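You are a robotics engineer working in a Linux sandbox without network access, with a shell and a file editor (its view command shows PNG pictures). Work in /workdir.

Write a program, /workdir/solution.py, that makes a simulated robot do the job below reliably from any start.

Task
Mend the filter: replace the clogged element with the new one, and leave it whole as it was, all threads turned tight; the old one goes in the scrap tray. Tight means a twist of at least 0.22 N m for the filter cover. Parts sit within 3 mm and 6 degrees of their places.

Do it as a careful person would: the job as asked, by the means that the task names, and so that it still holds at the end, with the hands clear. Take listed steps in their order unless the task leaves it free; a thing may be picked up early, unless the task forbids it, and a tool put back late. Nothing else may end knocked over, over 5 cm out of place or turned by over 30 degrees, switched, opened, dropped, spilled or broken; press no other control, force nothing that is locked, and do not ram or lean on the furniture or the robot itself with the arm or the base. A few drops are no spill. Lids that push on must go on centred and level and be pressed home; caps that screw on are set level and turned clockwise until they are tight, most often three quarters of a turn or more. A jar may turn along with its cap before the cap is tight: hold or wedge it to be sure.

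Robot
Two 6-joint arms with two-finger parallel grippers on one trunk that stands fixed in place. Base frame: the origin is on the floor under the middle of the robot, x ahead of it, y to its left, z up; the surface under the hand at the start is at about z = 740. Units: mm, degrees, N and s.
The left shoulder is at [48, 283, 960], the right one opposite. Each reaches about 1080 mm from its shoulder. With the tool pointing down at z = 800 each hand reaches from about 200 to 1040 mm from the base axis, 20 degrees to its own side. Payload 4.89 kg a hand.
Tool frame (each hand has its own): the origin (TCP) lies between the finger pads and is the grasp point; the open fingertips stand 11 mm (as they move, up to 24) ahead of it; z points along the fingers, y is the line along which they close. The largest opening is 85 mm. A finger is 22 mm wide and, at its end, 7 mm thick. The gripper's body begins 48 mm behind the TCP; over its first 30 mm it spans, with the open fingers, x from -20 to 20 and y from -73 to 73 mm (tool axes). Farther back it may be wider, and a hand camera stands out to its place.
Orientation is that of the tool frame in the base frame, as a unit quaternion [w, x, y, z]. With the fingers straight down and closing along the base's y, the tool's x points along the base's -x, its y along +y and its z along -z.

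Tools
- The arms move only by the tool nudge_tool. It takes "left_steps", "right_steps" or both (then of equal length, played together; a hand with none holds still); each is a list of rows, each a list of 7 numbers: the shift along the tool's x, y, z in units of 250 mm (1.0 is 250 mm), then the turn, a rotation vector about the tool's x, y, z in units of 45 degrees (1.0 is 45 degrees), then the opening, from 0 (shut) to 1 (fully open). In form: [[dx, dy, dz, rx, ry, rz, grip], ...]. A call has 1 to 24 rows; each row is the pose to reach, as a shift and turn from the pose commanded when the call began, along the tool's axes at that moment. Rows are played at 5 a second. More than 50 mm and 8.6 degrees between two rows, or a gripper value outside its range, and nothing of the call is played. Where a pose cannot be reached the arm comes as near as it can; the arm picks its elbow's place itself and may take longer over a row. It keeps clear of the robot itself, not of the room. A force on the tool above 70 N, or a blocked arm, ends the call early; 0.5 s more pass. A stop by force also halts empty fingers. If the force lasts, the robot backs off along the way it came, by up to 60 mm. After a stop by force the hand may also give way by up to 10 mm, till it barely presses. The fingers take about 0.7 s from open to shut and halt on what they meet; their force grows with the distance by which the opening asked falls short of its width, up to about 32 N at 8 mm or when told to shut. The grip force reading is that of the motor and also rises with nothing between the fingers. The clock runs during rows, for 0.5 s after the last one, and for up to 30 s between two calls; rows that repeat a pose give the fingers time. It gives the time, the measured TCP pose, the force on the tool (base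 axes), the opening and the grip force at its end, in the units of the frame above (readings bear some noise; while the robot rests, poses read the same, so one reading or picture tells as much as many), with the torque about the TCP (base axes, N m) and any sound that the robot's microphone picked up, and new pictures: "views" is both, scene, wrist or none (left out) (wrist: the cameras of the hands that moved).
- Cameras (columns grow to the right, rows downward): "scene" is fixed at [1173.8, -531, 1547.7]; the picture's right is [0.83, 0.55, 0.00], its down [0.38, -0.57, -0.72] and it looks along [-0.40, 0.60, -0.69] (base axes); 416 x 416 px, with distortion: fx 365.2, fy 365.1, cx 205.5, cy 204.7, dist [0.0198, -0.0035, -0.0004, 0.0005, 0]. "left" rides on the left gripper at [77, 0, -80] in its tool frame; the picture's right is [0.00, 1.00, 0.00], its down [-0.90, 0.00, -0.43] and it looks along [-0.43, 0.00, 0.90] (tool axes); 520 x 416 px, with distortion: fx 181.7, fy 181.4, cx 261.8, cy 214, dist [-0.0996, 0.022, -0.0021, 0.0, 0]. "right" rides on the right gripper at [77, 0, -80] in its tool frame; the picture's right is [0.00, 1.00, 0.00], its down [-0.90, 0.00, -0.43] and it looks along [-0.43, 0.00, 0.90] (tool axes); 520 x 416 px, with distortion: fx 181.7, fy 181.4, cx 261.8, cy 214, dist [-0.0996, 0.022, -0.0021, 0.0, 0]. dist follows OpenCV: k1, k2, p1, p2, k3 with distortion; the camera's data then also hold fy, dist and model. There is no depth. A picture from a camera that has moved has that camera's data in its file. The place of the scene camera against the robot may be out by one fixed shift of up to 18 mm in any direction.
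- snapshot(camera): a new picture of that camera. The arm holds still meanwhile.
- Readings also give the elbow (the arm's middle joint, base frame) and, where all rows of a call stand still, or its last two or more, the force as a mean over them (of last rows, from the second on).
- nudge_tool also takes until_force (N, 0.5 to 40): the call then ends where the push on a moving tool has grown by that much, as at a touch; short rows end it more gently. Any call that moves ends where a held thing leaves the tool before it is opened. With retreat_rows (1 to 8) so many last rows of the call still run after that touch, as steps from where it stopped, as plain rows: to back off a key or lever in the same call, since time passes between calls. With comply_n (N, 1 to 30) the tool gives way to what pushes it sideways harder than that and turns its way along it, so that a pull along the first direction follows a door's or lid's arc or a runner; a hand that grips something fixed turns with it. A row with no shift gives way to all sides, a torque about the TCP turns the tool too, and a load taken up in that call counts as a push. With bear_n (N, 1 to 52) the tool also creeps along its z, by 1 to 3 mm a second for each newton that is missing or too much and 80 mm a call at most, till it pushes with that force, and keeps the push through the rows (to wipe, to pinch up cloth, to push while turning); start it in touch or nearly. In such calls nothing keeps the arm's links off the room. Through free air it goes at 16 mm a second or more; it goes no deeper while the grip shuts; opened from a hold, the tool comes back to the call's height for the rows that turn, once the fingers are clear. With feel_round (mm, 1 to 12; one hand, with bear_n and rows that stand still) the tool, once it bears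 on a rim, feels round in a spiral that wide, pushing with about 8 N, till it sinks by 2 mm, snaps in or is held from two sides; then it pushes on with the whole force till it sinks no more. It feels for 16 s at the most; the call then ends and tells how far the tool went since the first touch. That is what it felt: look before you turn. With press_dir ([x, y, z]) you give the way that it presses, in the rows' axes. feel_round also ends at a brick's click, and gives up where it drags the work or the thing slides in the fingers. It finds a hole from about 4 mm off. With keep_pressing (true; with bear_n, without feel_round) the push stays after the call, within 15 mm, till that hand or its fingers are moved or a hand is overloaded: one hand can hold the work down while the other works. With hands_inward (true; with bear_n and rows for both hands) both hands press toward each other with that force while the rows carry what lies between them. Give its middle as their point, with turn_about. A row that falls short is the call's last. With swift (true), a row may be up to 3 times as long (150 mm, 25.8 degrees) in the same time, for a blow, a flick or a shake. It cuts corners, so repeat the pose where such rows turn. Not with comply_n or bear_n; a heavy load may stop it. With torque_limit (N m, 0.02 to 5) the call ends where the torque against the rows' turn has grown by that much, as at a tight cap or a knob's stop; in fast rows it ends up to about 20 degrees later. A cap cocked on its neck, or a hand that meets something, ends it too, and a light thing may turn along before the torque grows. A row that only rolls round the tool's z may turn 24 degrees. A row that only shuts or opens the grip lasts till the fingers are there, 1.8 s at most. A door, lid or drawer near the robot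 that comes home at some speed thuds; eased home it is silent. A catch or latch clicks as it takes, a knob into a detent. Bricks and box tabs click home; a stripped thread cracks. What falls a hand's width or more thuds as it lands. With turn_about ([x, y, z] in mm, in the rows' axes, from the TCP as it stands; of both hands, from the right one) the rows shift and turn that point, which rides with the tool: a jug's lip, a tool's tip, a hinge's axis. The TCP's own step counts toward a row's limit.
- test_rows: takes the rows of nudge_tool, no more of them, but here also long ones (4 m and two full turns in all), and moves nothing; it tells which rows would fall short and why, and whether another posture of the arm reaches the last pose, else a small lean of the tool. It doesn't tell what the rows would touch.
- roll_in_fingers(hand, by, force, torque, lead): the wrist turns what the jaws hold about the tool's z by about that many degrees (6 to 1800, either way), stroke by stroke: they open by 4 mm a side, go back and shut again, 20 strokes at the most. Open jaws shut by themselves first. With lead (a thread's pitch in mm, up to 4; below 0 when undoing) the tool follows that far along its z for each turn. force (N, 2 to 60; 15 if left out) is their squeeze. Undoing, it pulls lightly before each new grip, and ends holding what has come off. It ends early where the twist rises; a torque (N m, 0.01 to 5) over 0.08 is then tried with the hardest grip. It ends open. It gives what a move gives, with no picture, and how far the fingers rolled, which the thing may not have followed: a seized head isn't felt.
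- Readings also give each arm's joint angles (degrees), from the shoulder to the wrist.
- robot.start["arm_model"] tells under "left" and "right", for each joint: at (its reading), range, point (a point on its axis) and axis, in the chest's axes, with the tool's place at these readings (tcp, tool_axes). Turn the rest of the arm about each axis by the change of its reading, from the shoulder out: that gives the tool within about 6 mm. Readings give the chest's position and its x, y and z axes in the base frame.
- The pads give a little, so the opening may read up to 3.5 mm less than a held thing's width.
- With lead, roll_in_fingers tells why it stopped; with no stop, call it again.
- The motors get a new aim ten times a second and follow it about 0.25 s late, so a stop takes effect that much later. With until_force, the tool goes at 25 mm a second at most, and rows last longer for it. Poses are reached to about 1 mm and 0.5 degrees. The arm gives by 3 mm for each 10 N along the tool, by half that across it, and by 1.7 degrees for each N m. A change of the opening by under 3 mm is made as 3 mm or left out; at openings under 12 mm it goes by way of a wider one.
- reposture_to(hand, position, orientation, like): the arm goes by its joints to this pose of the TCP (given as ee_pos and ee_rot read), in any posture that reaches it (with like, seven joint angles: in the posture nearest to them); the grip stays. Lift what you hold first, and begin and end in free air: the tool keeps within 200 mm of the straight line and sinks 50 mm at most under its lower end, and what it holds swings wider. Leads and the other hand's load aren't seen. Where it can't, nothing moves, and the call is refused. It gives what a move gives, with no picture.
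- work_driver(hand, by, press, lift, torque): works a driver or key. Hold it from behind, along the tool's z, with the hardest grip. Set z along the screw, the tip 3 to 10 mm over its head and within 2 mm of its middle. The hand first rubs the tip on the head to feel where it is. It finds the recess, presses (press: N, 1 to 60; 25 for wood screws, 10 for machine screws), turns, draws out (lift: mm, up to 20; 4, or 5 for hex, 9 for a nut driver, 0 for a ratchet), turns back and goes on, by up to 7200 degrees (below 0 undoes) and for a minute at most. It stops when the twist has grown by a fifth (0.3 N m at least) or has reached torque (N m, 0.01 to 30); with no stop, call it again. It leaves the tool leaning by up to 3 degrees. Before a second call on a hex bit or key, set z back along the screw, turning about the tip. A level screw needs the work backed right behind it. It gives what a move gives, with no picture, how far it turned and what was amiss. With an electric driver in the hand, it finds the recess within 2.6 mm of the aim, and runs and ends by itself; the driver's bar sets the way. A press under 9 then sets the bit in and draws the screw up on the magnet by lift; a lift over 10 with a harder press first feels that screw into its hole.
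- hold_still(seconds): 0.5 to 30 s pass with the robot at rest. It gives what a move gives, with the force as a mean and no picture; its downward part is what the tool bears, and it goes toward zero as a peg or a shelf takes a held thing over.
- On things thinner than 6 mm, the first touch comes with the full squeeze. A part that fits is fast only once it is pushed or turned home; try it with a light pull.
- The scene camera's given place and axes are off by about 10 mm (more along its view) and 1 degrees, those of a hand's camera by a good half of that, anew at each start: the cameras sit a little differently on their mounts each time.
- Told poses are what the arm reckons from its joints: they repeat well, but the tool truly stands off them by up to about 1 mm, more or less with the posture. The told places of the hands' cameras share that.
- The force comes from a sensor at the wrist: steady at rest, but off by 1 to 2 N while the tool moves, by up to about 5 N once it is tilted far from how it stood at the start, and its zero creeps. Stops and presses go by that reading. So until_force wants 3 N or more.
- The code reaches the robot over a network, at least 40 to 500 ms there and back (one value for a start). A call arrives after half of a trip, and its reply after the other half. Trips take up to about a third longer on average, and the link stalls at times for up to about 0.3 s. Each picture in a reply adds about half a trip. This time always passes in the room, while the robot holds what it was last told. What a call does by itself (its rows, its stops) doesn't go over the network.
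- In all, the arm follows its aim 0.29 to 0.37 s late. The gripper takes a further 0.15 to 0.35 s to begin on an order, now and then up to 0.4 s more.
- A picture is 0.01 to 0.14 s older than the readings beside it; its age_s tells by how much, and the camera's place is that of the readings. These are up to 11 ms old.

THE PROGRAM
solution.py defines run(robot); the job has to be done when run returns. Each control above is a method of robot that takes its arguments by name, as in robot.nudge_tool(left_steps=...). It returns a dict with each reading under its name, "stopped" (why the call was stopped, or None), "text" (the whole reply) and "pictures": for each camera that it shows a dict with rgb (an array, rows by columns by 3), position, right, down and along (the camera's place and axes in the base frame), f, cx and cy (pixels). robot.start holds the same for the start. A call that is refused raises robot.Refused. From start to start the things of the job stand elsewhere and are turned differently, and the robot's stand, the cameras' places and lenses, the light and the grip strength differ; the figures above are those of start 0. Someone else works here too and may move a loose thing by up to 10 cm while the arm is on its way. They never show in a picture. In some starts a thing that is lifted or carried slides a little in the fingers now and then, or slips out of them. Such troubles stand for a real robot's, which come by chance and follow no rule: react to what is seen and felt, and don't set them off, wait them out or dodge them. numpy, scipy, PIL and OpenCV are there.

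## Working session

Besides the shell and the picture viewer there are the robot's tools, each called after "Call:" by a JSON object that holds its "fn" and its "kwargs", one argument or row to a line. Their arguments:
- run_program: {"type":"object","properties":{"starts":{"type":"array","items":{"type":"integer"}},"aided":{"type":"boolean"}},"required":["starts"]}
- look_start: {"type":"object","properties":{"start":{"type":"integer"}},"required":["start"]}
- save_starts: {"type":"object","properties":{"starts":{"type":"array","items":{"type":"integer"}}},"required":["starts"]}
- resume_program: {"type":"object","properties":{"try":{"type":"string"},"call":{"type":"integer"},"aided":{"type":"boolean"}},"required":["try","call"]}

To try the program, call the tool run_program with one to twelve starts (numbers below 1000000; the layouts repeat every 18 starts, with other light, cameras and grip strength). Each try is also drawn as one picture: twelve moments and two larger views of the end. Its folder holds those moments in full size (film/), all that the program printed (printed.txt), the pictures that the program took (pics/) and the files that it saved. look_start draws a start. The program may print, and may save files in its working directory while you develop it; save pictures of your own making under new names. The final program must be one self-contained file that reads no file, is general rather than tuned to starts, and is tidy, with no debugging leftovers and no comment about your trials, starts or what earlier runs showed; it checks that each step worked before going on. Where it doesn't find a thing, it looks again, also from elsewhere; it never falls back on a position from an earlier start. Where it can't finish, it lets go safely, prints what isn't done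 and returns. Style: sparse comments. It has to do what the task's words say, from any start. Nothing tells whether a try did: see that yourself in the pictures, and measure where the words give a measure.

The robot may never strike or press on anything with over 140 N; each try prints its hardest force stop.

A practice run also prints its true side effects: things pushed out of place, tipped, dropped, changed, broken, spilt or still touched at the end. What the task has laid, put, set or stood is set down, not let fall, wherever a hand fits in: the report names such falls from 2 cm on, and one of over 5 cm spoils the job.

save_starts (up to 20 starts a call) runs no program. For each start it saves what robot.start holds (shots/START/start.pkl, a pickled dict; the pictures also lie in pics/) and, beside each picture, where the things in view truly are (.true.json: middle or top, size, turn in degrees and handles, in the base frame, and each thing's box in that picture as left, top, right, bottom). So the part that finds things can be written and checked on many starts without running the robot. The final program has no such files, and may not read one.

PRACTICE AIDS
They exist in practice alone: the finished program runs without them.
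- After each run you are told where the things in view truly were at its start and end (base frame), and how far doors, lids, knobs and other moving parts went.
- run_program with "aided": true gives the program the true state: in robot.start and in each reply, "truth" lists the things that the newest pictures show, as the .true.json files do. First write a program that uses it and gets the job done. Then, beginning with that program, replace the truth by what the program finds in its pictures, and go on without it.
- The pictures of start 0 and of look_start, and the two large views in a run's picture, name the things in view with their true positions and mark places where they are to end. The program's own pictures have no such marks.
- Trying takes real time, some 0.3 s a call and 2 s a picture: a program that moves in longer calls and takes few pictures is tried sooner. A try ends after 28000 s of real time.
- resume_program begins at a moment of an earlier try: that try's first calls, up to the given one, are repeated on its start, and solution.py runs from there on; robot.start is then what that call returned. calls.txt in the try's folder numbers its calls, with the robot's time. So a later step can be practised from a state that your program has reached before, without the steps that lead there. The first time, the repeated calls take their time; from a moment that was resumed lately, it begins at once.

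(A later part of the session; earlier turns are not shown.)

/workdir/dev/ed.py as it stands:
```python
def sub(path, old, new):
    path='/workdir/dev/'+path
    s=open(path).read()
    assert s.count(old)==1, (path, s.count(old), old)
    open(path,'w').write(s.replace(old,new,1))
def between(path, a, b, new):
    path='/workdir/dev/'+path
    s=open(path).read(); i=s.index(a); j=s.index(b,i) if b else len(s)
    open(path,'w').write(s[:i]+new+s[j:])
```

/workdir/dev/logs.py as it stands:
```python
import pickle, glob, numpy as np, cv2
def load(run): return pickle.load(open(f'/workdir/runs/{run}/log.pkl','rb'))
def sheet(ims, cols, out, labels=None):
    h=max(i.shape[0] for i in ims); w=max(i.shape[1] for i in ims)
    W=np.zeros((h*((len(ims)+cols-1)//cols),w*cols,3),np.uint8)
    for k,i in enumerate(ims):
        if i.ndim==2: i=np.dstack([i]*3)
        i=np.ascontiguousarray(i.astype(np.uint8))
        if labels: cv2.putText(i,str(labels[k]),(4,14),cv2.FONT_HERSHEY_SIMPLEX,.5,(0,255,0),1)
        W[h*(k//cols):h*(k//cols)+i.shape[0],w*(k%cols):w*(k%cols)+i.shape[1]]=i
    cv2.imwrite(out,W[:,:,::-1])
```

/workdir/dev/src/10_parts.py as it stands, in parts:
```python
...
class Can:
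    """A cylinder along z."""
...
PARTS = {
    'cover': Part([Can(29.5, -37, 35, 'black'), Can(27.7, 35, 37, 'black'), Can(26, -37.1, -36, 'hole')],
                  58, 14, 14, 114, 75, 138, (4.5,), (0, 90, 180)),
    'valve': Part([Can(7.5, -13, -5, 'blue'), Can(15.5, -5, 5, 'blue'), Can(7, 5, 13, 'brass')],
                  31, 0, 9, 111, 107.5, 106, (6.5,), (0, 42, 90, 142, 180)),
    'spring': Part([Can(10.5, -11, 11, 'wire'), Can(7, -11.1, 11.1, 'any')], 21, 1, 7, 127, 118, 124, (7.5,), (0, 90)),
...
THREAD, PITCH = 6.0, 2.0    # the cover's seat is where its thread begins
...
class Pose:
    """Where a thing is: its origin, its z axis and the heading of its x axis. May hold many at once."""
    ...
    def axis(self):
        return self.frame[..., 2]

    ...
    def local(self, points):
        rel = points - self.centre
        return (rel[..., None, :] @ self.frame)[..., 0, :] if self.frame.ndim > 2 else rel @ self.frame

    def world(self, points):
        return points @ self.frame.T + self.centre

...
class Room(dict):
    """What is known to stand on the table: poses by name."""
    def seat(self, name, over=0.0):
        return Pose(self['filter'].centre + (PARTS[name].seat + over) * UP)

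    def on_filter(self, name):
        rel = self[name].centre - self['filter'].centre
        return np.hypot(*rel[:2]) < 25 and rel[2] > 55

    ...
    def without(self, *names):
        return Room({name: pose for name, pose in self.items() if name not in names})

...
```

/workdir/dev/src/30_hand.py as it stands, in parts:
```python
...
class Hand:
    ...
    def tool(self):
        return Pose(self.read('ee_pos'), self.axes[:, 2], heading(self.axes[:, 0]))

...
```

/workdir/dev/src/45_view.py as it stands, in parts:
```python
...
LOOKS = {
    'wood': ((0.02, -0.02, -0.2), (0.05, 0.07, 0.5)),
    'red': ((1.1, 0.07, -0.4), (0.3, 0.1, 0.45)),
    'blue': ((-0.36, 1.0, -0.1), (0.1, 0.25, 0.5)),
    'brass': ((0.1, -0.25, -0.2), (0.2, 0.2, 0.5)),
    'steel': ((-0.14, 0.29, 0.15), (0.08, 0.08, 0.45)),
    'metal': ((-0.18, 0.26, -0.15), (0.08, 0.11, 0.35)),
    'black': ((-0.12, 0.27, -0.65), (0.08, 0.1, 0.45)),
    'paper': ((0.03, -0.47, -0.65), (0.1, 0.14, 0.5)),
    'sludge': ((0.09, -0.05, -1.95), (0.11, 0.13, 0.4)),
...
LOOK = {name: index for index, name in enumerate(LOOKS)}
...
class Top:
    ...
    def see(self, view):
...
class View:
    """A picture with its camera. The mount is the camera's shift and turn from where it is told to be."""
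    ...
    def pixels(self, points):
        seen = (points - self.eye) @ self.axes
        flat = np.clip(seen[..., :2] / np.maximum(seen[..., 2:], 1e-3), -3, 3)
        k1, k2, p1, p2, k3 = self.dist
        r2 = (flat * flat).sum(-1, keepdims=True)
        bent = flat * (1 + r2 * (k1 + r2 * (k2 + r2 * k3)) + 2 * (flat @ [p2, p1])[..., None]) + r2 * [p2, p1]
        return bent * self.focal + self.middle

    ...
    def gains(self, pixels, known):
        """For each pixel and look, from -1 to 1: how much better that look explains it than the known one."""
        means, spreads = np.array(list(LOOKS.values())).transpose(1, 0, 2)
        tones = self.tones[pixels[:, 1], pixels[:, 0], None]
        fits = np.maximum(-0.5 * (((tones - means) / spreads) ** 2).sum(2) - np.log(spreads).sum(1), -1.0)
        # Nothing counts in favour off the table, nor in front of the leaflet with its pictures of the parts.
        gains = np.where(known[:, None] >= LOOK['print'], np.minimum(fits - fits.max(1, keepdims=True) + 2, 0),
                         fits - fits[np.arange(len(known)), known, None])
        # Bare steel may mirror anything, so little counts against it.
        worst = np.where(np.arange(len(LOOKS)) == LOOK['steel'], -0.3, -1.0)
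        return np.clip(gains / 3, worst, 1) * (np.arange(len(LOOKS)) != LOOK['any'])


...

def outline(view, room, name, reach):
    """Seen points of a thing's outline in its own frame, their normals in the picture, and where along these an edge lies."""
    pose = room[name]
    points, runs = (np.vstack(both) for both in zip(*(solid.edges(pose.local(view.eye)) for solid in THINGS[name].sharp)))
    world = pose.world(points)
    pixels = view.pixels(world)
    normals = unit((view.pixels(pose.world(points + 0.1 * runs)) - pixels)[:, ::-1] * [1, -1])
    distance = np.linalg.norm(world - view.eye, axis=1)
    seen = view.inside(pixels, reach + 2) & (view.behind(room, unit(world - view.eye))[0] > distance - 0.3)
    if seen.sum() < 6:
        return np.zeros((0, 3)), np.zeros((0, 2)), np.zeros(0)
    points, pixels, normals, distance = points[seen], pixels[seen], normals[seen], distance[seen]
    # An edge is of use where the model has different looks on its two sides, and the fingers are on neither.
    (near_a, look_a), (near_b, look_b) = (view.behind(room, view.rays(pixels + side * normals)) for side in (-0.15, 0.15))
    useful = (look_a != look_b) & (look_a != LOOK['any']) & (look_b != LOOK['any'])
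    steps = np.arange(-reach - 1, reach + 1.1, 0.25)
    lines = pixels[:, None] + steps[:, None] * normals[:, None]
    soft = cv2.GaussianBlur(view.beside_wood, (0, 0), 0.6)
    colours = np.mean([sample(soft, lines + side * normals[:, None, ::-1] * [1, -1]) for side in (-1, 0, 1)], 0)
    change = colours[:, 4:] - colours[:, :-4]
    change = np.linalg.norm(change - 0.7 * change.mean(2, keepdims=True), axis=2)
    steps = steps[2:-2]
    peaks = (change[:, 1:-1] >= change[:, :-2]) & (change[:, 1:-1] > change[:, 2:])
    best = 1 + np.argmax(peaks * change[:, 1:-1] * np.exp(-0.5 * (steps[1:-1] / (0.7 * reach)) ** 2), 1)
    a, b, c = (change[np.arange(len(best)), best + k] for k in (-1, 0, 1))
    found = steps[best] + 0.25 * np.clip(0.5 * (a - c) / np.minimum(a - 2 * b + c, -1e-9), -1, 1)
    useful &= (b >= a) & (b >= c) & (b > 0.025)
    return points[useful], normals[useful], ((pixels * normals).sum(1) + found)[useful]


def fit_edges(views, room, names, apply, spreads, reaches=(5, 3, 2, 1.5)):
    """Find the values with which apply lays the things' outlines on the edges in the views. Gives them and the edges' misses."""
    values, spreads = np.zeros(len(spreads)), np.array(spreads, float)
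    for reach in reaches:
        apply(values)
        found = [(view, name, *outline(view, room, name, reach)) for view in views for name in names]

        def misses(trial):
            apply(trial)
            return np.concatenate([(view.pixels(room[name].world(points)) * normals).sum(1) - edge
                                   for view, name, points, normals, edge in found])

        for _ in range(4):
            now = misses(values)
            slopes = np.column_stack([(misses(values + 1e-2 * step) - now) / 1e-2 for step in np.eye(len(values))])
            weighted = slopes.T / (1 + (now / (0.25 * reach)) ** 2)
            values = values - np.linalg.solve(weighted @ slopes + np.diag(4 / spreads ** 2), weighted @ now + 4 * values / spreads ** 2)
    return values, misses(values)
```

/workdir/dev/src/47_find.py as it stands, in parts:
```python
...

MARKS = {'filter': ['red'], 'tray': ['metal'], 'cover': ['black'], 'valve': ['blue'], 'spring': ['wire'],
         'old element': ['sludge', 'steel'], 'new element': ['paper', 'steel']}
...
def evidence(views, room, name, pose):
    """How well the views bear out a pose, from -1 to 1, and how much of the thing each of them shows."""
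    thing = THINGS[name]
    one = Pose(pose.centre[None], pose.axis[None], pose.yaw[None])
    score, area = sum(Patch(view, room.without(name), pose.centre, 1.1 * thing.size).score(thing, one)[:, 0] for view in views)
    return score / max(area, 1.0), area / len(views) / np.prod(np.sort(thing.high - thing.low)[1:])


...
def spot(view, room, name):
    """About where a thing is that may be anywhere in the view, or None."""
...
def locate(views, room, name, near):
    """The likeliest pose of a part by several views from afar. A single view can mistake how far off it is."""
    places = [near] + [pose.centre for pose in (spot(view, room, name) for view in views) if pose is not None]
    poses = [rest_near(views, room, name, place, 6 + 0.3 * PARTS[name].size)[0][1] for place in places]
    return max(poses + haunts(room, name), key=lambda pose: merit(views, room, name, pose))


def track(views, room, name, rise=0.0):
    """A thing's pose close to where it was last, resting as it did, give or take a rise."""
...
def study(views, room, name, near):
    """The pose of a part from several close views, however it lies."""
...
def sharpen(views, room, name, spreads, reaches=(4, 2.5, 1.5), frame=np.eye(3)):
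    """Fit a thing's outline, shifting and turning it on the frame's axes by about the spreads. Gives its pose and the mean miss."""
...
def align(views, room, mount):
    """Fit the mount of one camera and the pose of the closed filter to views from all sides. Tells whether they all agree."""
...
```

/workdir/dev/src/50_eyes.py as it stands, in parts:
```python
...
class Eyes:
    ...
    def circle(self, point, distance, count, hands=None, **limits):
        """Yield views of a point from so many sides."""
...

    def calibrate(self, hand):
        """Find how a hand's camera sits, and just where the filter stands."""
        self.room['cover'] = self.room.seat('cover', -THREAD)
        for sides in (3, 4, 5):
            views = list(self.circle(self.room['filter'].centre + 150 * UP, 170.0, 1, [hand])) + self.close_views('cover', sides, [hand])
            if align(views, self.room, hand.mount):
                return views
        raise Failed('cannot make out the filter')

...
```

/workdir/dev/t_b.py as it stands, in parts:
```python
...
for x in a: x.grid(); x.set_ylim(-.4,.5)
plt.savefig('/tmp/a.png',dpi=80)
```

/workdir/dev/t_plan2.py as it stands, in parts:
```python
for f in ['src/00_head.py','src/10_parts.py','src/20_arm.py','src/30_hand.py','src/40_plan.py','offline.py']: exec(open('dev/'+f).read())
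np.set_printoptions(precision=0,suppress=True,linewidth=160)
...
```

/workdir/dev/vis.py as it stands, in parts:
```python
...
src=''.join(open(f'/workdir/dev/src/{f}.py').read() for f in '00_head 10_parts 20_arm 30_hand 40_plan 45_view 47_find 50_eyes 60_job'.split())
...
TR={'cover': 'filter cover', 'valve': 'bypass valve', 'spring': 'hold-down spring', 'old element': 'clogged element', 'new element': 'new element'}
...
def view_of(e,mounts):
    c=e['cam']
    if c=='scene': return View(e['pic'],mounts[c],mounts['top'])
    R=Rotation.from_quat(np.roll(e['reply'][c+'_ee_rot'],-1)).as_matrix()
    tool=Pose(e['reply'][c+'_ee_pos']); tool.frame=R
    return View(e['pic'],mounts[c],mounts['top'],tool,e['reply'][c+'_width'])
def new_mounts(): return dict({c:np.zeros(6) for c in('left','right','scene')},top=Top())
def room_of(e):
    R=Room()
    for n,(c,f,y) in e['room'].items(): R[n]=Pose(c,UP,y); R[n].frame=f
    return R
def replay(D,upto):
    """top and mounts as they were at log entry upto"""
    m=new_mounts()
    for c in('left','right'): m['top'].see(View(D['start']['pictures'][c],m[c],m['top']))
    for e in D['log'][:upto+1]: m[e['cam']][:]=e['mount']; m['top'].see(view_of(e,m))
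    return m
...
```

```bash
cd /workdir; for r in 104 105; do echo == $r; grep -v 'grip_cover\|turn_cover' runs/037_start$r/trace.txt | awk '/scrap old/{on=1} on{print} /screw_on/{if(on) exit}' | grep -v 'look #' | cut -c1-165 | head -70; done; grep -B8 -A6 '!!' runs/037_start100/trace.txt | cut -c1-165
```

```text
== 104
  330 scrap old element
  330   take old element right pick [867.6  59.8 848.2   7.5  10. ] place [ 845.  -186.2  826.3    7.2   10. ] tilt 0.0 cost 97
  354       confirm old element: old element: [870.5  60.3 806. ] t0 off [0.5 0.3 0. ] true t0 q 0.78 0.18
  367       note_grip old element: held [ 4.4  0.3 42. ] pitch -9.9 w 39.6 true [ 4.7  0.2 41.9] t1
  383     confirm tray: tray: [ 853.7 -190.   740. ] t0 off [ -6.3   0.  -16. ] true t0 q 0.65 1.09
  383   set_down  right pick [867.6  59.8 848.2   7.5  10. ] place [ 851.3 -190.3  826.3    7.2   10. ] tilt 0.0 cost 97
  388     !! Bumped something under the old element [ 851.2 -190.3  847.4    7.4   10. ]
  388 recover something under the old element
  388   put_aside 
  388     set_down  right pick [867.6  59.8 848.2   7.5  10. ] place [ 717.2 -180.6  822.2    9.     9.9] tilt 0 cost 97
  396       !! Dropped  [ 716.6 -180.6  866.8    9.     9.9]
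  396   let_go 
  401 search ['old element']
  401   spot old element none 
  404   spot old element: [ 850.9 -181.5  784.1] t0 off [ 0.9 -0.5  0.1] true t0 0.56 0.81
  404   examine old element
  413     spot old element: [829.7 212.5 780.1] t0 off [-20.3 393.5  -3.9] true t0 0.34 0.60
  413     spot old element none 
  438     old element: None true [850.0, -181.0, 784.0] t0
  454   spot old element: [ 850.1 -179.5  784.1] t0 off [0.1 1.5 0.1] true t0 0.37 0.70
  454   examine old element
  463     spot old element none 
  463     spot old element: [830.9 212.4 780.1] t0 off [-19.1 393.4  -3.9] true t0 0.33 0.65
  490     old element: None true [850.0, -181.0, 784.0] t0
  508   spot old element none 
  513   spot old element none 
  522   spot old element: [ 851.6 -177.6  784.1] t0 off [1.6 3.4 0.1] true t0 0.66 0.75
  522   examine old element
  532     spot old element none 
  532     spot old element none 
  550     old element: [ 849.8 -180.9  784.1] t0 off [-0.2  0.1  0.1] true t0
  550 scrap old element
  550   take old element right pick [ 849.8 -180.9  824.8    7.5    0. ] place [ 853.7 -190.   824.8    6.8    0. ] tilt 0.0 cost 104
  560       confirm old element: old element: [ 850.2 -180.5  784.1] t0 off [0.2 0.5 0.1] true t0 q 0.56 0.81
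  572       note_grip old element: held [ 0.4  0.1 41.2] pitch 0.2 w 38.9 true [ 1.5  0.3 41.3] t0
  575     confirm tray: tray: [ 855.2 -190.2  740. ] t0 off [ -4.8  -0.2 -16. ] true t0 q 0.73 1.09
  575   set_down  right pick [ 849.8 -180.9  824.8    7.5    0. ] place [ 855.2 -190.2  824.8    6.8    0. ] tilt 0.0 cost 104
  585 check 
  596     confirm tray: tray: [ 860.6 -189.8  740. ] t0 off [  0.6   0.2 -16. ] true t0 q 0.95 0.82
  596     confirm old element: old element: [ 854.4 -190.   784.1] t0 off [ 0.4 -0.   0.1] true t0 q 0.47 0.79
  596 install new element
  596   take new element left pick [933.  174.7 820.8 -22.2   0. ] place [870.   60.1 846.8 -15.3   0. ] tilt 0.0 cost 35
  619       confirm new element: new element: [934.  174.4 780.1] t0 off [-0.   0.4  0.1] true t0 q 0.81 0.81
  630       note_grip new element: held [-0.5  0.2 40.7] pitch 0.2 w 39.2 true [-0.7 -0.1 40.8] t0
  640   insert  left pick [933.  174.7 820.8 -22.2   0. ] place [870.   60.1 846.8 -15.3   0. ] tilt 0.0 cost 35
  641       check_grip : held [-0.5  0.2 40.7] pitch 0.2 w 38.9 true [-0.7 -0.3 40.8] t1
  658       sink : True at [870.3  60.5 900.1 -15.2  -0.4] f [ 1.3  0.2 -0.7]
  672       sink : True at [869.6  60.5 856.  -15.2  -0.2] f [ 1.2 -0.2 -0.1]
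  678 check 
  686     confirm new element: new element: [869.8  59.9 806.5] t0 off [-0.2 -0.1  0.5] true t0 q 0.75 0.15
  686 install valve
  686   take valve left pick [929.7 300.5 773.1 -14.    0. ] place [869.9  60.  871.1 -15.3   0. ] tilt 0.0 cost 33
  700       confirm valve: valve: [929.7 300.3 753. ] t0 off [0.7 0.3 0. ] true t0 q 0.99 0.37 rider 0.48
  710       note_grip valve: held [-0.5  0.  20.1] pitch -0.1 w 32.0 true [ 0.1 -0.2 20.1] t0
  726   insert  left pick [929.7 300.5 773.1 -14.    0. ] place [869.9  60.  871.1 -15.3   0. ] tilt 0.0 cost 33
  727       check_grip : held [-0.5  0.  20.1] pitch -0.1 w 32.0 true [-0.6  0.  19.7] t1
  742       sink : True at [869.5  60.2 875.2 -15.2   0.1] f [ 0.9 -0.6  0.4]
  747 check 
  756     confirm valve: valve: [869.3  60.4 852.7] t0 off [-0.7  0.4  1.7] true t0 q 0.97 0.37 rider 0.53
  756 install cover
  756   take cover left pick [841.  240.3 796.4  -3.3   0. ] place [870.   60.1 873.4 -15.3   0. ] tilt 0.0 cost 13
  771       confirm cover: cover: [840.7 240.2 777.1] t0 off [-0.3  0.2  0.1] true t0 q 0.87 0.97
  779       note_grip cover: held [-0.   0.1 19.4] pitch -0.1 w 59.9 true [-0.3 -0.5 19.5] t0
  795   insert  left pick [841.  240.3 796.4  -3.3   0. ] place [870.   60.1 873.4 -15.3   0. ] tilt 0.0 cost 13
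  796       check_grip : held [-0.   0.1 19.4] pitch -0.1 w 59.9 true [ 0.   0.3 20.3] t0
  812       sink : True at [870.   59.8 876.1 -15.2   0.2] f [ 0.5  0.1 -0.5]
  813   screw_on 
== 105
  336 scrap old element
  336   take old element right pick [769.9 -40.1 846.7   3.6   0. ] place [ 760.1 -260.5  824.8    2.1    0. ] tilt 0.0 cost 53
  350       confirm old element: old element: [770.  -40.2 806. ] t0 off [-0.  -0.2 -0. ] true t0 q 0.51 0.12
  366       note_grip old element: held [-0.  -0.3 40.6] pitch -0.0 w 39.4 true [-0.1  0.2 40.6] t0
  382   !! Dropped  [ 760.2 -260.3  869.7    1.9   -0.2]
  382 recover 
  382   let_go 
  389 search ['old element']
  389   spot old element none 
  396   spot old element none 
  403   spot old element none 
  410   spot old element: [ 761.  -260.2  784.1] t0 off [ 1.  -0.2  0.1] true t0 0.58 0.39
  410   examine old element
  421     spot old element: [ 786.5 -388.1  759.5] t90 h-101 off [  26.5 -128.1  -24.5] true t0 0.65 0.25
  421     spot old element none 
  442     old element: [ 760.  -259.6  784.1] t0 off [-0.   0.4  0.1] true t0
  442 scrap old element
  442   take old element right pick [ 760.  -259.6  824.8    2.1    0. ] place [ 760.1 -260.5  824.8    2.1    0. ] tilt 0.0 cost 50
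  452       confirm old element: old element: [ 760.3 -259.8  784.1] t0 off [0.3 0.2 0.1] true t0 q 0.44 0.79
  463       note_grip old element: held [-0.1 -0.3 40.7] pitch -0.2 w 38.2 true [ 0.3  0.3 40.8] t0
  467     confirm tray: tray: [ 759.1 -289.8  740. ] t0 off [ -0.9   0.2 -16. ] true t0 q 0.83 1.04
  467   set_down  right pick [ 760.  -259.6  824.8    2.1    0. ] place [ 759.1 -289.8  824.8    2.1    0. ] tilt 0.0 cost 50
  478 check 
  488     confirm tray: tray: [ 759.8 -289.8  740. ] t0 off [ -0.2   0.2 -16. ] true t0 q 0.98 0.82
  488     confirm old element: old element: [ 758.1 -289.8  784.1] t0 off [0.1 0.2 0.1] true t0 q 0.36 0.79
  488 install new element
  488   bring_near new element
  488     take new element right pick [903.  -54.6 820.2  15.   10. ] place [ 887.9 -130.4  820.2   10.5   10. ] tilt 0.0 cost 114
  510         confirm new element: new element: [906.  -53.5 780.1] t0 off [-0.   0.5  0.1] true t0 q 0.83 0.80
  524         note_grip new element: held [ 4.7 -0.3 39.4] pitch -9.7 w 40.2 true [ 4.8 -0.4 39.5] t0
  525     set_down  right pick [903.  -54.6 820.2  15.   10. ] place [ 887.9 -130.4  820.2   10.5   10. ] tilt 0.0 cost 114
  529       !! Dropped  [ 890.3 -118.9  859.6   11.3   10.2]
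  529 recover 
  529   let_go 
  536 search ['new element']
  536   spot new element: [ 895.5 -104.   780.1] t0 off [0.5 1.  0.1] true t0 0.79 0.80
  536   examine new element
  549     spot new element: [ 894.4 -105.7  780.1] t0 off [-0.6 -0.7  0.1] true t0 0.81 0.51
  549     spot new element: [ 896.8 -105.7  780.1] t0 off [ 1.8 -0.7  0.1] true t0 0.74 0.83
  571     new element: [ 895.3 -104.9  780.1] t0 off [0.3 0.1 0.1] true t0
  571 check 
  591     confirm tray: tray: [ 760.5 -289.6  740. ] t0 off [  0.5   0.4 -16. ] true t0 q 0.98 0.85
  591     confirm old element: old element: [ 758.3 -289.5  784.1] t0 off [0.3 0.5 0.1] true t0 q 0.24 0.76
  591 install new element
  591   take new element right pick [ 895.3 -104.9  820.8   12.     0. ] place [769.9 -40.1 846.8  18.6   0. ] tilt 0.0 cost 70
  607       confirm new element: new element: [ 895.2 -104.7  780.1] t0 off [0.2 0.3 0.1] true t0 q 0.82 0.78
  618       note_grip new element: held [-0.2 -0.3 41. ] pitch -0.2 w 39.4 true [ 0.1 -0.3 41.1] t0
  629   insert  right pick [ 895.3 -104.9  820.8   12.     0. ] place [769.9 -40.1 846.8  18.6   0. ] tilt 0.0 cost 70
  631       check_grip : held [-0.2 -0.3 41. ] pitch -0.2 w 39.4 true [ 0.1 -0.1 41.3] t1
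  647       sink : True at [769.2 -39.6 901.   18.6   0.2] f [ 0.6 -0.5 -0.6]
  665       sink : True at [769.9 -40.1 857.   18.8  -0.1] f [ 1.3 -0.9 -0.3]
  672 check 
  683     confirm new element: new element: [769.4 -40.  806.4] t0 off [ 0.4 -0.   0.4] true t0 q 0.69 0.15
  683 install valve
  683   take valve right pick [649.4  49.7 773.1  28.3   0. ] place [769.7 -40.  871.1  18.6   0. ] tilt 0.0 cost 6
  695       confirm valve: valve: [649.5  49.6 753. ] t0 off [0.5 0.6 0. ] true t0 q 0.97 0.37 rider 0.47
  707       note_grip valve: held [ 0.  -0.2 20.6] pitch 0.1 w 31.2 true [ 0.2  0.1 20.6] t0
  720   insert  right pick [649.4  49.7 773.1  28.3   0. ] place [769.7 -40.  871.1  18.6   0. ] tilt 0.0 cost 6
  721       check_grip : held [ 0.  -0.2 20.6] pitch 0.1 w 31.2 true [ 0.6 -0.1 20.4] t0
  736       sink : True at [769.6 -39.7 875.6  18.6   0.1] f [ 0.3 -0.6  0.2]
  741 check 
  753     confirm valve: valve: [769.1 -40.6 852.3] t0 off [0.1 0.4 1.3] true t0 q 0.96 0.37 rider 0.43
  753 install cover
  753   take cover right pick [740.9 140.2 796.4  30.7   0. ] place [769.9 -40.1 873.4  18.6   0. ] tilt 0.0 cost 2
  768       confirm cover: cover: [740.7 140.  777.1] t0 off [-0.3  0.   0.1] true t0 q 0.85 0.96
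  783       note_grip cover: held [ 0.3 -0.2 19.6] pitch -0.1 w 60.1 true [ 0.   0.2 19.7] t0
  801   insert  right pick [740.9 140.2 796.4  30.7   0. ] place [769.9 -40.1 873.4  18.6   0. ] tilt 0.0 cost 2
  802       check_grip : held [ 0.3 -0.2 19.6] pitch -0.1 w 60.1 true [-0.   0.1 19.5] t0
  826       sink : True at [770.1 -39.7 874.9  18.6   0.3] f [ 0.3 -0.6 -0.4]
  827   screw_on 
   72       look #9 left [950.1 266.4 964.4  -1.3  15.1]
   78       look #10 left [ 956.3  241.2  963.8 -151.1  -14.8]
   78       spot new element: [999.6 262.5 780.1] t0 off [ 1.6 -1.5  0.1] true t0 0.76 0.83
   78       spot new element: [997.9 262.5 780.1] t0 off [-0.1 -1.5  0.1] true t0 0.82 0.53
   88       look #11 left [ 986.2  245.3  841.4 -121.   -44.9]
   88       new element: [1000.1  262.3  785.4] t0 off [ 2.1 -1.7  5.4] true t0
   88   leaflet [677.3  88.7 740. ] 101 true [676.7  90.4 873. ]101.0 tray: [ 807.6 -189.   740. ] t0 true None tNone
   88 unscrew 
   88     !! NoWay no free way for the left hand [ 986.2  245.3  841.4 -121.   -44.9]
   88 recover no free way for the left hand
   88   let_go 
   96 unscrew 
  114     grip_cover : w 58.9 force [ 0.3  0.5 -0.2] at [ 819.4   59.6  870.8 -150.2    0.2]
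  122     turn_cover : -270 False f [1.8 1.8 0.2] T -0.05
  137     grip_cover : w 58.9 force [0.3 0.  2.7] at [ 819.1   59.6  871.2 -149.9   -0. ]
```

```bash
cd /workdir/dev; cat > t_d.py <<'E'
import sys
from vis import *
import glob
var=sys.argv[1]
g0=View.gains
def gains(self,pixels,known):
    g=g0(self,pixels,known)
    t=self.tones[pixels[:,1],pixels[:,0]]
    if var=='base': return g
    if var.startswith('floor'):
        dark=(t[:,2]<-0.9)&(np.abs(t[:,:2]-[0.04,0.06])<[0.16,0.18]).all(1)
        g[dark,LOOK['black']]=np.maximum(g[dark,LOOK['black']],float(var[5:]))
        return g
    means, spreads = np.array(list(LOOKS.values())).transpose(1, 0, 2)
    fits = np.maximum(-0.5 * (((t[:,None] - means) / spreads) ** 2).sum(2) - np.log(spreads).sum(1), -1.0)
    m2,s2={'mixa':((0.02,0.09,-1.3),(0.07,0.08,0.35)),'mixb':((0.02,0.10,-1.3),(0.09,0.10,0.5))}[var]
    fits[:,LOOK['black']]=np.maximum(fits[:,LOOK['black']],-0.5*(((t-m2)/s2)**2).sum(1)-np.log(s2).sum())
    g = np.where(known[:, None] >= LOOK['print'], np.minimum(fits - fits.max(1, keepdims=True) + 2, 0), fits - fits[np.arange(len(known)), known, None])
    worst = np.where(np.arange(len(LOOKS)) == LOOK['steel'], -0.3, -1.0)
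    return np.clip(g / 3, worst, 1) * (np.arange(len(LOOKS)) != LOOK['any'])
View.gains=gains
Q=[];E=[];S=[];F=[]
for run in sorted(glob.glob('../runs/03[67]_start*')):
    run=run.split('/')[-1]; D=load(run); m=new_mounts()
    for c in('left','right'): m['top'].see(View(D['start']['pictures'][c],m[c],m['top']))
    k=0
    for i,e in enumerate(D['log']):
        m[e['cam']][:]=e['mount']
        t=e['truth'].get('filter cover')
        if i<9:
            m['top'].see(view_of(e,m)); continue
        if not t or t['tilt']>2 or t['centre'][2]>780: continue
        if any(l[0]=='cover' for l in e['load']) or e['reply'][e['cam']+'_width']<70 and 'cover' in e['tag']: continue
        R=room_of(e).without('cover'); v=view_of(e,m); p=Pose(t['centre']); R['cover']=p
        q,sh=evidence([v],R,'cover',p)
        if sh<0.3: continue
        Q.append(q); k+=1
        if 'take cover' in e['tag']:
            E.append(np.linalg.norm((track([v],R,'cover').centre-p.centre)[:2]))
            if E[-1]>2: print(run,i,'track',E[-1])
        if k%4==0 and k<30:
            s=spot(v,R.without('cover'),'cover'); S.append(99 if s is None else np.linalg.norm(s.centre-p.centre))
    # false alarms: the cover is hidden from the program
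    for i in (2,4,6,8):
        e=D['log'][i]; m[e['cam']][:]=D['log'][[j for j,x in enumerate(D['log']) if x['cam']==e['cam']][-1]]['mount']; R=room_of(D['log'][14]); R['cover']=R.seat('cover',-THREAD)
        s=spot(view_of(e,m),R,'cover'); F.append(s is not None and not Room(R,cover=s).on_filter('cover'))
        if F[-1]: print(run,i,'false',s.centre)
S=np.array(S)
print(var,'q',len(Q),np.percentile(Q,[0,2,10,50]),'track',len(E),np.percentile(E,[50,90,100]),'spot',len(S),(S==99).sum(),((S>12)&(S<99)).sum(),(S>99).sum(),np.median(S),'false',sum(F),len(F))
E
export OMP_NUM_THREADS=1; (for v in base floor0.3; do python t_d.py $v; done) > /tmp/o1 2>&1 & (for v in mixa mixb; do python t_d.py $v; done) > /tmp/o2 2>&1; wait; cat /tmp/o1 /tmp/o2
```

```text
036_start16 35 track 7.882844059604506
base q 338 [-0.3  -0.05  0.09  0.69] track 25 [0.89 1.32 7.88] spot 75 0 46 6 15.84573233969064 false 0 72
036_start13 4 false [900.47  53.23 782.5 ]
036_start13 8 false [867.6  107.97 782.5 ]
036_start14 4 false [860.55  88.73 782.5 ]
037_start101 2 false [813.57  13.05 782.5 ]
037_start103 4 false [897.93  44.47 782.5 ]
037_start104 6 false [875.32  93.32 790.1 ]
037_start107 2 false [842.08 121.61 782.5 ]
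037_start107 4 false [842.32  96.53 782.5 ]
floor0.3 q 338 [0.32 0.43 0.5  0.76] track 25 [0.79 1.19 1.43] spot 75 0 37 5 12.80422918064483 false 8 72
mixa q 338 [0.58 0.66 0.76 0.86] track 25 [0.79 1.19 1.43] spot 75 0 29 4 5.097523579575688 false 0 72
mixb q 338 [0.52 0.62 0.74 0.86] track 25 [0.79 1.2  1.46] spot 75 0 28 4 9.940215535244905 false 0 72
```

```bash
cd /workdir/dev; python - <<'E'
from ed import *
sub('src/45_view.py', """    'black': ((-0.12, 0.27, -0.65), (0.08, 0.1, 0.45)),
""", """    'black': ((-0.12, 0.27, -0.6), (0.08, 0.1, 0.4)),
    'unlit black': ((0.02, 0.09, -1.3), (0.07, 0.08, 0.35)),
""")
sub('src/45_view.py', """        # Nothing counts in favour""", """        fits[:, LOOK['black']] = np.maximum(fits[:, LOOK['black']], fits[:, LOOK['unlit black']])
        # Nothing counts in favour""")
E
sed -i "s/s=spot(v,R.without('cover'),'cover'); S.append(99 if s is None else np.linalg.norm(s.centre-p.centre))/&\n            if S[-1]>12: print(run,i,s and (s.centre-p.centre,s.tilt,evidence([v],R,'cover',s)),q,sh,np.linalg.norm(v.eye-p.centre))/" t_d.py; python t_d.py base
```

```text
036_start13 21 (array([ 3.68, 10.44, -7.5 ]), np.float64(90.0), (np.float64(0.8548002824564682), np.float64(0.7833764714440353))) 0.875806085554192 0.6993852636265592 215.6451194855997
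036_start13 35 (array([-7.68, -7.43, -7.5 ]), np.float64(90.0), (np.float64(0.8311732879979618), np.float64(0.6370049435921603))) 0.929802759307726 0.5341653255769137 127.75828399469829
036_start13 41 (array([-2.45, 10.36, -7.5 ]), np.float64(90.0), (np.float64(0.8228852814307906), np.float64(0.8343899410426022))) 0.869535301943689 0.7583405752583351 222.97478424482713
036_start14 19 (array([ -7.07, -11.79,  -7.5 ]), np.float64(90.0), (np.float64(0.9461618663658449), np.float64(0.8033230872231053))) 0.9601106680528749 0.7557756522773003 137.64817243597696
036_start14 26 (array([-6.5 , 14.88, -7.5 ]), np.float64(90.0), (np.float64(0.9098299347614717), np.float64(0.7007163376166433))) 0.826756691607767 0.6993668200170439 139.89766511105265
036_start14 30 (array([ 4.6 , -9.55, -7.5 ]), np.float64(90.0), (np.float64(0.8785418974024727), np.float64(0.9098552967308793))) 0.9142208155894509 0.8375147626275362 168.44832511667207
036_start14 39 (array([ 7.03,  9.57, -7.5 ]), np.float64(90.0), (np.float64(0.8797758590872544), np.float64(0.9132484022799091))) 0.885628954241249 0.8698860840182638 250.73246938093507
036_start15 37 (array([-6.03, 10.44, -7.5 ]), np.float64(90.0), (np.float64(0.6750343829496147), np.float64(0.5098272788919136))) 0.7640988410992954 0.4543747269684898 240.63331464239772
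036_start16 19 (array([ 3.23, -9.21, -7.5 ]), np.float64(90.0), (np.float64(0.8858667836527745), np.float64(0.7140568925973421))) 0.9228356979216715 0.643284896701016 214.6880886591579
036_start16 27 (array([213.37, -36.96,  -7.5 ]), np.float64(90.0), (np.float64(0.7161883924292292), np.float64(0.9940252571050062))) 0.8348072059041908 0.7433912345205683 232.41244332206998
037_start100 18 (array([ 3.8 ,  9.12, -7.5 ]), np.float64(90.0), (np.float64(0.916357403919812), np.float64(0.5852068417681111))) 0.8196654178196623 0.61060670603625 294.5804404516067
037_start101 19 (array([ 5.14, 13.45, -7.5 ]), np.float64(90.0), (np.float64(0.6592839855321991), np.float64(0.8463208932669966))) 0.6608938902142624 0.8214525663854639 170.4199837271919
037_start101 26 (array([ -2.09, -13.73,  -7.5 ]), np.float64(90.0), (np.float64(0.8950069633209498), np.float64(0.6767362837966991))) 0.9599978700249735 0.6267692211220081 191.0767663192037
037_start101 31 (array([10.57,  4.48, -7.5 ]), np.float64(90.0), (np.float64(0.5967287654992224), np.float64(0.7395985281475159))) 0.6806015690896575 0.6095452811671379 139.2796303401926
037_start101 35 (array([13.21, -3.63, -7.5 ]), np.float64(90.0), (np.float64(0.7871827486657001), np.float64(1.0401364536890279))) 0.8328372543298663 0.976351003773707 178.91853581607415
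037_start102 33 (array([11.53,  5.67, -7.5 ]), np.float64(90.0), (np.float64(0.8800091757189414), np.float64(0.911633972999346))) 0.849962818969682 0.875373666235716 300.64941181345955
037_start103 74 (array([13.13, -0.28, -7.5 ]), np.float64(90.0), (np.float64(0.8766693761749953), np.float64(1.03900681712527))) 0.9108089598146544 0.9770168768631284 161.5929097523298
037_start103 84 (array([ 4.91,  9.87, -7.5 ]), np.float64(90.0), (np.float64(0.821119282343352), np.float64(0.8604935364214995))) 0.8097619391549434 0.8138832240483588 271.0079473400597
037_start103 96 (array([ 4.87,  9.74, -7.5 ]), np.float64(90.0), (np.float64(0.8200332297549847), np.float64(0.8546527767548938))) 0.8060550250827128 0.8119016789498158 271.2773557536733
037_start104 51 (array([ 1.33, 10.25, -7.5 ]), np.float64(90.0), (np.float64(0.7938912476306413), np.float64(0.8198966085468686))) 0.7958833919864521 0.7766448036968294 267.0540367468031
037_start104 55 (array([  0.7 , -11.35,  -7.5 ]), np.float64(90.0), (np.float64(0.7687695948571224), np.float64(0.7173466168618626))) 0.8502689897346718 0.5651364762683173 108.33022845405037
037_start105 27 (array([-0.94,  9.5 , -7.5 ]), np.float64(90.0), (np.float64(0.9449151282491202), np.float64(0.3292428951591223))) 0.8622085463189205 0.3354443543256755 469.2632580770534
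037_start105 55 (array([ 1.17, 12.33, -7.5 ]), np.float64(90.0), (np.float64(0.9196021960728478), np.float64(0.8933794038913926))) 0.8825440881192429 0.8694759215745019 289.927879129127
037_start106 19 (array([ 8.52, -7.64, -7.5 ]), np.float64(90.0), (np.float64(0.8488731584768516), np.float64(0.8883089182436352))) 0.8879293992863218 0.8153542442465236 159.01226774141813
037_start107 29 (array([ 7.78,  6.86, -7.5 ]), np.float64(90.0), (np.float64(0.7478396391071158), np.float64(0.8775914043339585))) 0.7695907162045629 0.8260384380633681 297.02291448711213
037_start107 106 (array([ 7.48,  7.21, -7.5 ]), np.float64(90.0), (np.float64(0.7926061523189267), np.float64(0.8847537587950696))) 0.7791231285896064 0.8692547195866395 299.3707477086463
037_start108 19 (array([ -3.9 , -10.04,  -7.5 ]), np.float64(90.0), (np.float64(0.8415525737824725), np.float64(0.6949205823511762))) 0.9207626718806363 0.5770006991784847 141.5944798821207
037_start108 26 (array([-5.62, 19.37, -7.5 ]), np.float64(90.0), (np.float64(0.8071471725797404), np.float64(0.8487847767652114))) 0.761291472848753 0.7891393588246948 136.7887357016679
037_start108 30 (array([-3.41, -9.6 , -7.5 ]), np.float64(90.0), (np.float64(0.8792838096450641), np.float64(0.8845860205827024))) 0.9521777570954958 0.7881044209966327 153.14629558737485
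037_start108 34 (array([-5.02,  8.52, -7.5 ]), np.float64(90.0), (np.float64(0.8931618928943229), np.float64(0.829830634273143))) 0.8628476990378205 0.8133597727108809 307.0587169522189
037_start110 20 (array([ 0.92,  9.53, -7.5 ]), np.float64(90.0), (np.float64(0.8706413791608931), np.float64(0.8574651411528799))) 0.8781723978535133 0.8188119285851895 259.0953929931693
037_start110 33 (array([-9.53,  5.73, -7.5 ]), np.float64(90.0), (np.float64(0.8192061313381227), np.float64(0.8691003654256164))) 0.8282885203605439 0.8118836272870771 268.939362428316
037_start16 19 (array([  2.08, -11.23,  -7.5 ]), np.float64(90.0), (np.float64(0.9007359691615576), np.float64(0.682510951715542))) 0.9413000569268906 0.6423145228790546 216.114700151661
037_start16 27 (array([216.72, -37.59,  -7.5 ]), np.float64(90.0), (np.float64(0.7087012048718244), np.float64(1.0009180090279735))) 0.8384153717229876 0.745071879814928 232.45929257547468
base q 338 [0.59 0.66 0.76 0.87] track 25 [0.79 1.19 1.43] spot 75 0 32 2 9.928762842094457 false 0 72
```

```bash
cd /workdir/dev; python - <<'E'
from ed import *
sub('src/45_view.py', """    'black': ((-0.12, 0.27, -0.6), (0.08, 0.1, 0.4)),
    'unlit black': (""", """    'black': ((-0.12, 0.27, -0.65), (0.08, 0.1, 0.45)),
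    'flank': (""")
sub('src/45_view.py', """        fits[:, LOOK['black']] = np.maximum(fits[:, LOOK['black']], fits[:, LOOK['unlit black']])
""", """        # The cover's flanks are like its top where the light falls on them.
        fits[:, LOOK['flank']] = np.maximum(fits[:, LOOK['flank']], fits[:, LOOK['black']])
""")
sub('src/10_parts.py', "Can(29.5, -37, 35, 'black')", "Can(29.5, -37, 35, 'flank')")
sub('src/47_find.py', "'cover': ['black']", "'cover': ['flank']")
E
cat > t_e.py <<'E'
"""study / locate / calibrate of the cover on logged views"""
import sys
from vis import *
import glob
var=sys.argv[1]
if var=='old':
    PARTS['cover'].solids[0].look='black'; MARKS['cover']=['black']
if var=='noedge':
    exec(src[src.index('def outline'):src.index('def fit_edges')].replace("useful = (look_a != look_b)","look_a, look_b = (np.where(x == LOOK['flank'], LOOK['black'], x) for x in (look_a, look_b))\n    useful = (look_a != look_b)"))
res=[];cal=[];trk=[]
for run in sorted(glob.glob('../runs/03[0-7]_start*')):
    run=run.split('/')[-1]
    try: D=load(run)
    except Exception: continue
    L=D['log']; m=new_mounts()
    if not L or 'room' not in L[0]: continue
    for c in('left','right'): m['top'].see(View(D['start']['pictures'][c],m[c],m['top']))
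    for e in L[:9]: m['top'].see(view_of(e,m))
    for c in ('left','right'):
        x=[e for e in L if e['cam']==c and 'calibrate' not in e['tag']]
        if x: m[c][:]=x[-1]['mount']
    i=0; n=0
    while i<len(L):
        if L[i]['tag'].endswith('examine cover'):
            j=i
            while j<len(L) and L[j]['tag'].endswith('examine cover') and j-i<5: j+=1
            t=L[j-1]['truth'].get('filter cover'); t0=L[i]['truth'].get('filter cover')
            n+=1
            if j-i==5 and t and t0 and np.linalg.norm(np.subtract(t['centre'],t0['centre']))<2 and (n<4 or t['tilt']>5):
                V=[view_of(e,m) for e in L[i:j]]; R=room_of(L[i]); near=R['cover'].centre; R=R.without('cover')
                a=locate(V[:2],R,'cover',near); p=study(V[2:],R,'cover',a.centre)
                res.append((np.linalg.norm(a.centre-t['centre']),np.linalg.norm(p.centre-t['centre']),abs(p.tilt-t['tilt']),t['tilt']))
                old=room_of(L[j])['cover'] if j<len(L) and 'cover' in L[j]['room'] else p
                if res[-1][1]>2.5 or res[-1][2]>5 or old.axis@p.axis<0.9: print(run,i,np.array(res[-1]),old.axis@p.axis,flush=True)
            i=j
        else: i+=1
    if run[:3] in('036','037'):
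        for e in L:
            t=e['truth'].get('filter cover')
            if e['tag'].split('/')[-1].startswith('take cover') and t and not e['load'] and 'cover' in e['room'] and t['tilt']<2:
                R=room_of(e); R['cover']=Pose(np.add(t['centre'],[1,-1,0])); trk.append(track([view_of(e,m)],R,'cover').centre[:2]-t['centre'][:2])
        for c in('left','right'):
            x=[e for e in L if e['cam']==c and 'calibrate' in e['tag']]
            if len(x)!=4: continue
            R=room_of(x[-1]); keep=m[c].copy(); ok=align([view_of(e,m) for e in x],R,m[c]); t=x[-1]['truth']['filter cover']['centre']
            cal.append((ok,*(R['filter'].centre-t)[:2],*(m[c]-keep))); m[c][:]=keep
res=np.array(res); cal=np.array(cal); trk=np.array(trk)
print(var,'examine',len(res),(res[:,3]>5).sum(),np.percentile(res[:,:3],[50,90,100],axis=0).T.ravel()); print(' track',len(trk),trk.mean(0),trk.std(0),np.abs(trk).max(0)); print(' cal',len(cal),cal.mean(0),cal.std(0))
E
export OMP_NUM_THREADS=1; time ((for v in old noedge; do python t_e.py $v; done) > /tmp/o1 2>&1 & (for v in new; do python t_e.py $v; done; python t_d.py base | grep -v array) > /tmp/o2 2>&1; wait); cat /tmp/o1 /tmp/o2
```

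```text
old examine 12 2 [1.02 2.04 2.16 0.88 1.48 1.7  0.   0.   0.  ]
 track 43 [-0.2  -0.03] [0.65 0.57] [1.61 1.21]
 cal 36 [ 1.   -0.04  0.09  0.08  0.24 -0.13  0.01  0.01 -0.01] [0.   0.45 0.49 0.8  1.35 0.9  0.07 0.05 0.05]
noedge examine 12 2 [0.91 1.86 2.04 0.91 1.46 1.69 0.   0.   0.  ]
 track 43 [-0.24  0.02] [0.68 0.56] [1.73 1.27]
 cal 36 [ 1.   -0.08  0.1   0.07  0.51  0.1   0.07  0.01 -0.01] [0.   0.45 0.49 0.79 1.4  0.91 0.1  0.07 0.07]
new examine 12 2 [0.91 1.86 2.04 0.91 1.46 1.69 0.   0.   0.  ]
 track 43 [-0.24  0.02] [0.68 0.56] [1.73 1.27]
 cal 36 [ 1.   -0.08  0.1   0.07  0.51  0.1   0.07  0.01 -0.01] [0.   0.45 0.49 0.79 1.4  0.91 0.1  0.07 0.07]
base q 338 [0.58 0.66 0.76 0.86] track 25 [0.91 1.27 1.53] spot 75 0 15 4 2.3621292137733336 false 0 72
real	3m2.786s
user	5m37.059s
sys	0m2.168s
```

```bash
cd /workdir/dev; cat > t_f.py <<'E'
"""held pose by edges, at the grip and over the filter"""
from vis import *
import glob
rows={}
for run in sorted(glob.glob('../runs/03[5-7]_start*')):
    run=run.split('/')[-1]; D=load(run); L=D['log']; m=new_mounts()
    for c in('left','right'): m['top'].see(View(D['start']['pictures'][c],m[c],m['top']))
    for e in L[:9]: m['top'].see(view_of(e,m))
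    last=None
    for i,e in enumerate(L):
        tag=e['tag'].split('/')[-1]
        if not tag.startswith(('note_grip','check_grip')) or not e['load']: continue
        n=e['load'][0][0]; t=e['truth'].get(TR[n])
        if not t: continue
        m[e['cam']][:]=e['mount']; v=view_of(e,m); R=room_of(e)
        for k,c,a in e['load']: R[k]=Pose(v.tool.world(c),v.tool.frame@a)
        seen,miss=sharpen([v],R,n,[1.2,1.5,5,0,4,0],frame=v.tool.frame)
        seen2,miss2=sharpen([v],R,n,[.3,1.5,5,0,1,0],(6,4,2.5,1.5),frame=v.tool.frame)
        a=v.tool.local(seen.centre); b=v.tool.local(seen2.centre); tr=v.tool.local(np.array(t['centre']))
        if tag.startswith('note'): last=(a,b,tr); continue
        if last is None: continue
        d=tr-last[2]
        row=(a[2]-tr[2],b[2]-tr[2],a[2]-last[0][2]-d[2],b[2]-last[1][2]-d[2],a[0]-tr[0],a[0]-last[0][0]-d[0])
        rows.setdefault(n,[]).append(row)
        if abs(d[2])>1.5 or np.abs(row[:4]).max()>2: print(run,i,n,'slide',d,np.array(row))
for n,r in rows.items():
    r=np.array(r); print(n,len(r),r.mean(0),r.std(0),np.abs(r).max(0))
E
python t_f.py
```

```text
035_start5 27 new element slide [ 0.1  -0.19 -0.3 ] [ 0.54  0.94 -0.19  2.21 -0.91  1.63]
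036_start16 38 cover slide [ 0.02 -0.12  0.7 ] [ 1.13  2.89  0.19 -0.52 -3.89  1.07]
036_start16 50 cover slide [-0.43 -0.34  0.2 ] [-0.19 -2.38 -0.26 -0.14  0.45  0.77]
037_start100 38 cover slide [ 0.54 -0.21  0.8 ] [-2.27 -2.5  -3.76 -1.31 -0.4  -0.23]
037_start103 78 cover slide [-0.63 -0.15  4.  ] [-1.66 -2.25 -1.7  -2.4  -0.23  0.11]
037_start103 90 cover slide [0.39 0.26 4.6 ] [-2.69 -3.26 -2.77 -3.2   0.02 -0.33]
037_start106 40 cover slide [ 0.54 -0.11  0.4 ] [-0.41 -0.35  0.78  2.04 -0.69 -0.41]
037_start107 125 cover slide [-0.66  0.28  0.3 ] [ 0.4   0.95 -0.7   3.14  0.19  1.4 ]
new element 30 [ 0.22  0.05  0.06  0.5  -0.35  0.44] [0.47 0.4  0.75 0.5  0.89 0.87] [1.13 0.94 1.61 2.21 1.89 1.94]
valve 30 [-0.38 -0.56 -0.11 -0.24 -0.47 -0.06] [0.48 0.55 0.49 0.54 0.48 0.41] [1.32 1.64 1.12 1.43 1.32 0.75]
cover 33 [-0.27 -0.22 -0.46 -0.15  0.05  0.19] [0.75 1.12 0.92 1.05 0.82 0.61] [2.69 3.26 3.76 3.2  3.89 1.57]
```

```bash
cd /workdir/dev; cat > t_a.py <<'E'
from vis import *
ims=[]
for run,ii in (('037_start103',(77,78,90)),('037_start100',(37,38)),('037_start107',(125,))):
  D=load(run)
  for i in ii:
    m=replay(D,i); e=D['log'][i]; v=view_of(e,m); R=room_of(e)
    p=Pose(e['truth']['filter cover']['centre']); R['cover']=p
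    im=cv2.resize(v.picture['rgb'],None,fx=2,fy=2,interpolation=cv2.INTER_CUBIC)
    pts,nr,ed=outline(v,R,'cover',4)
    px=v.pixels(p.world(pts)); f=px+nr*(ed-(px*nr).sum(1))[:,None]
    for a,b in zip(px,f): cv2.circle(im,tuple(int(x) for x in 2*a+.5),1,(0,255,0),-1); cv2.circle(im,tuple(int(x) for x in 2*b+.5),1,(255,0,255),-1)
    ims.append(im[250:750,220:820])
sheet(ims,3,'/tmp/a.png')
E
python t_a.py
```

```text
(no output)
```

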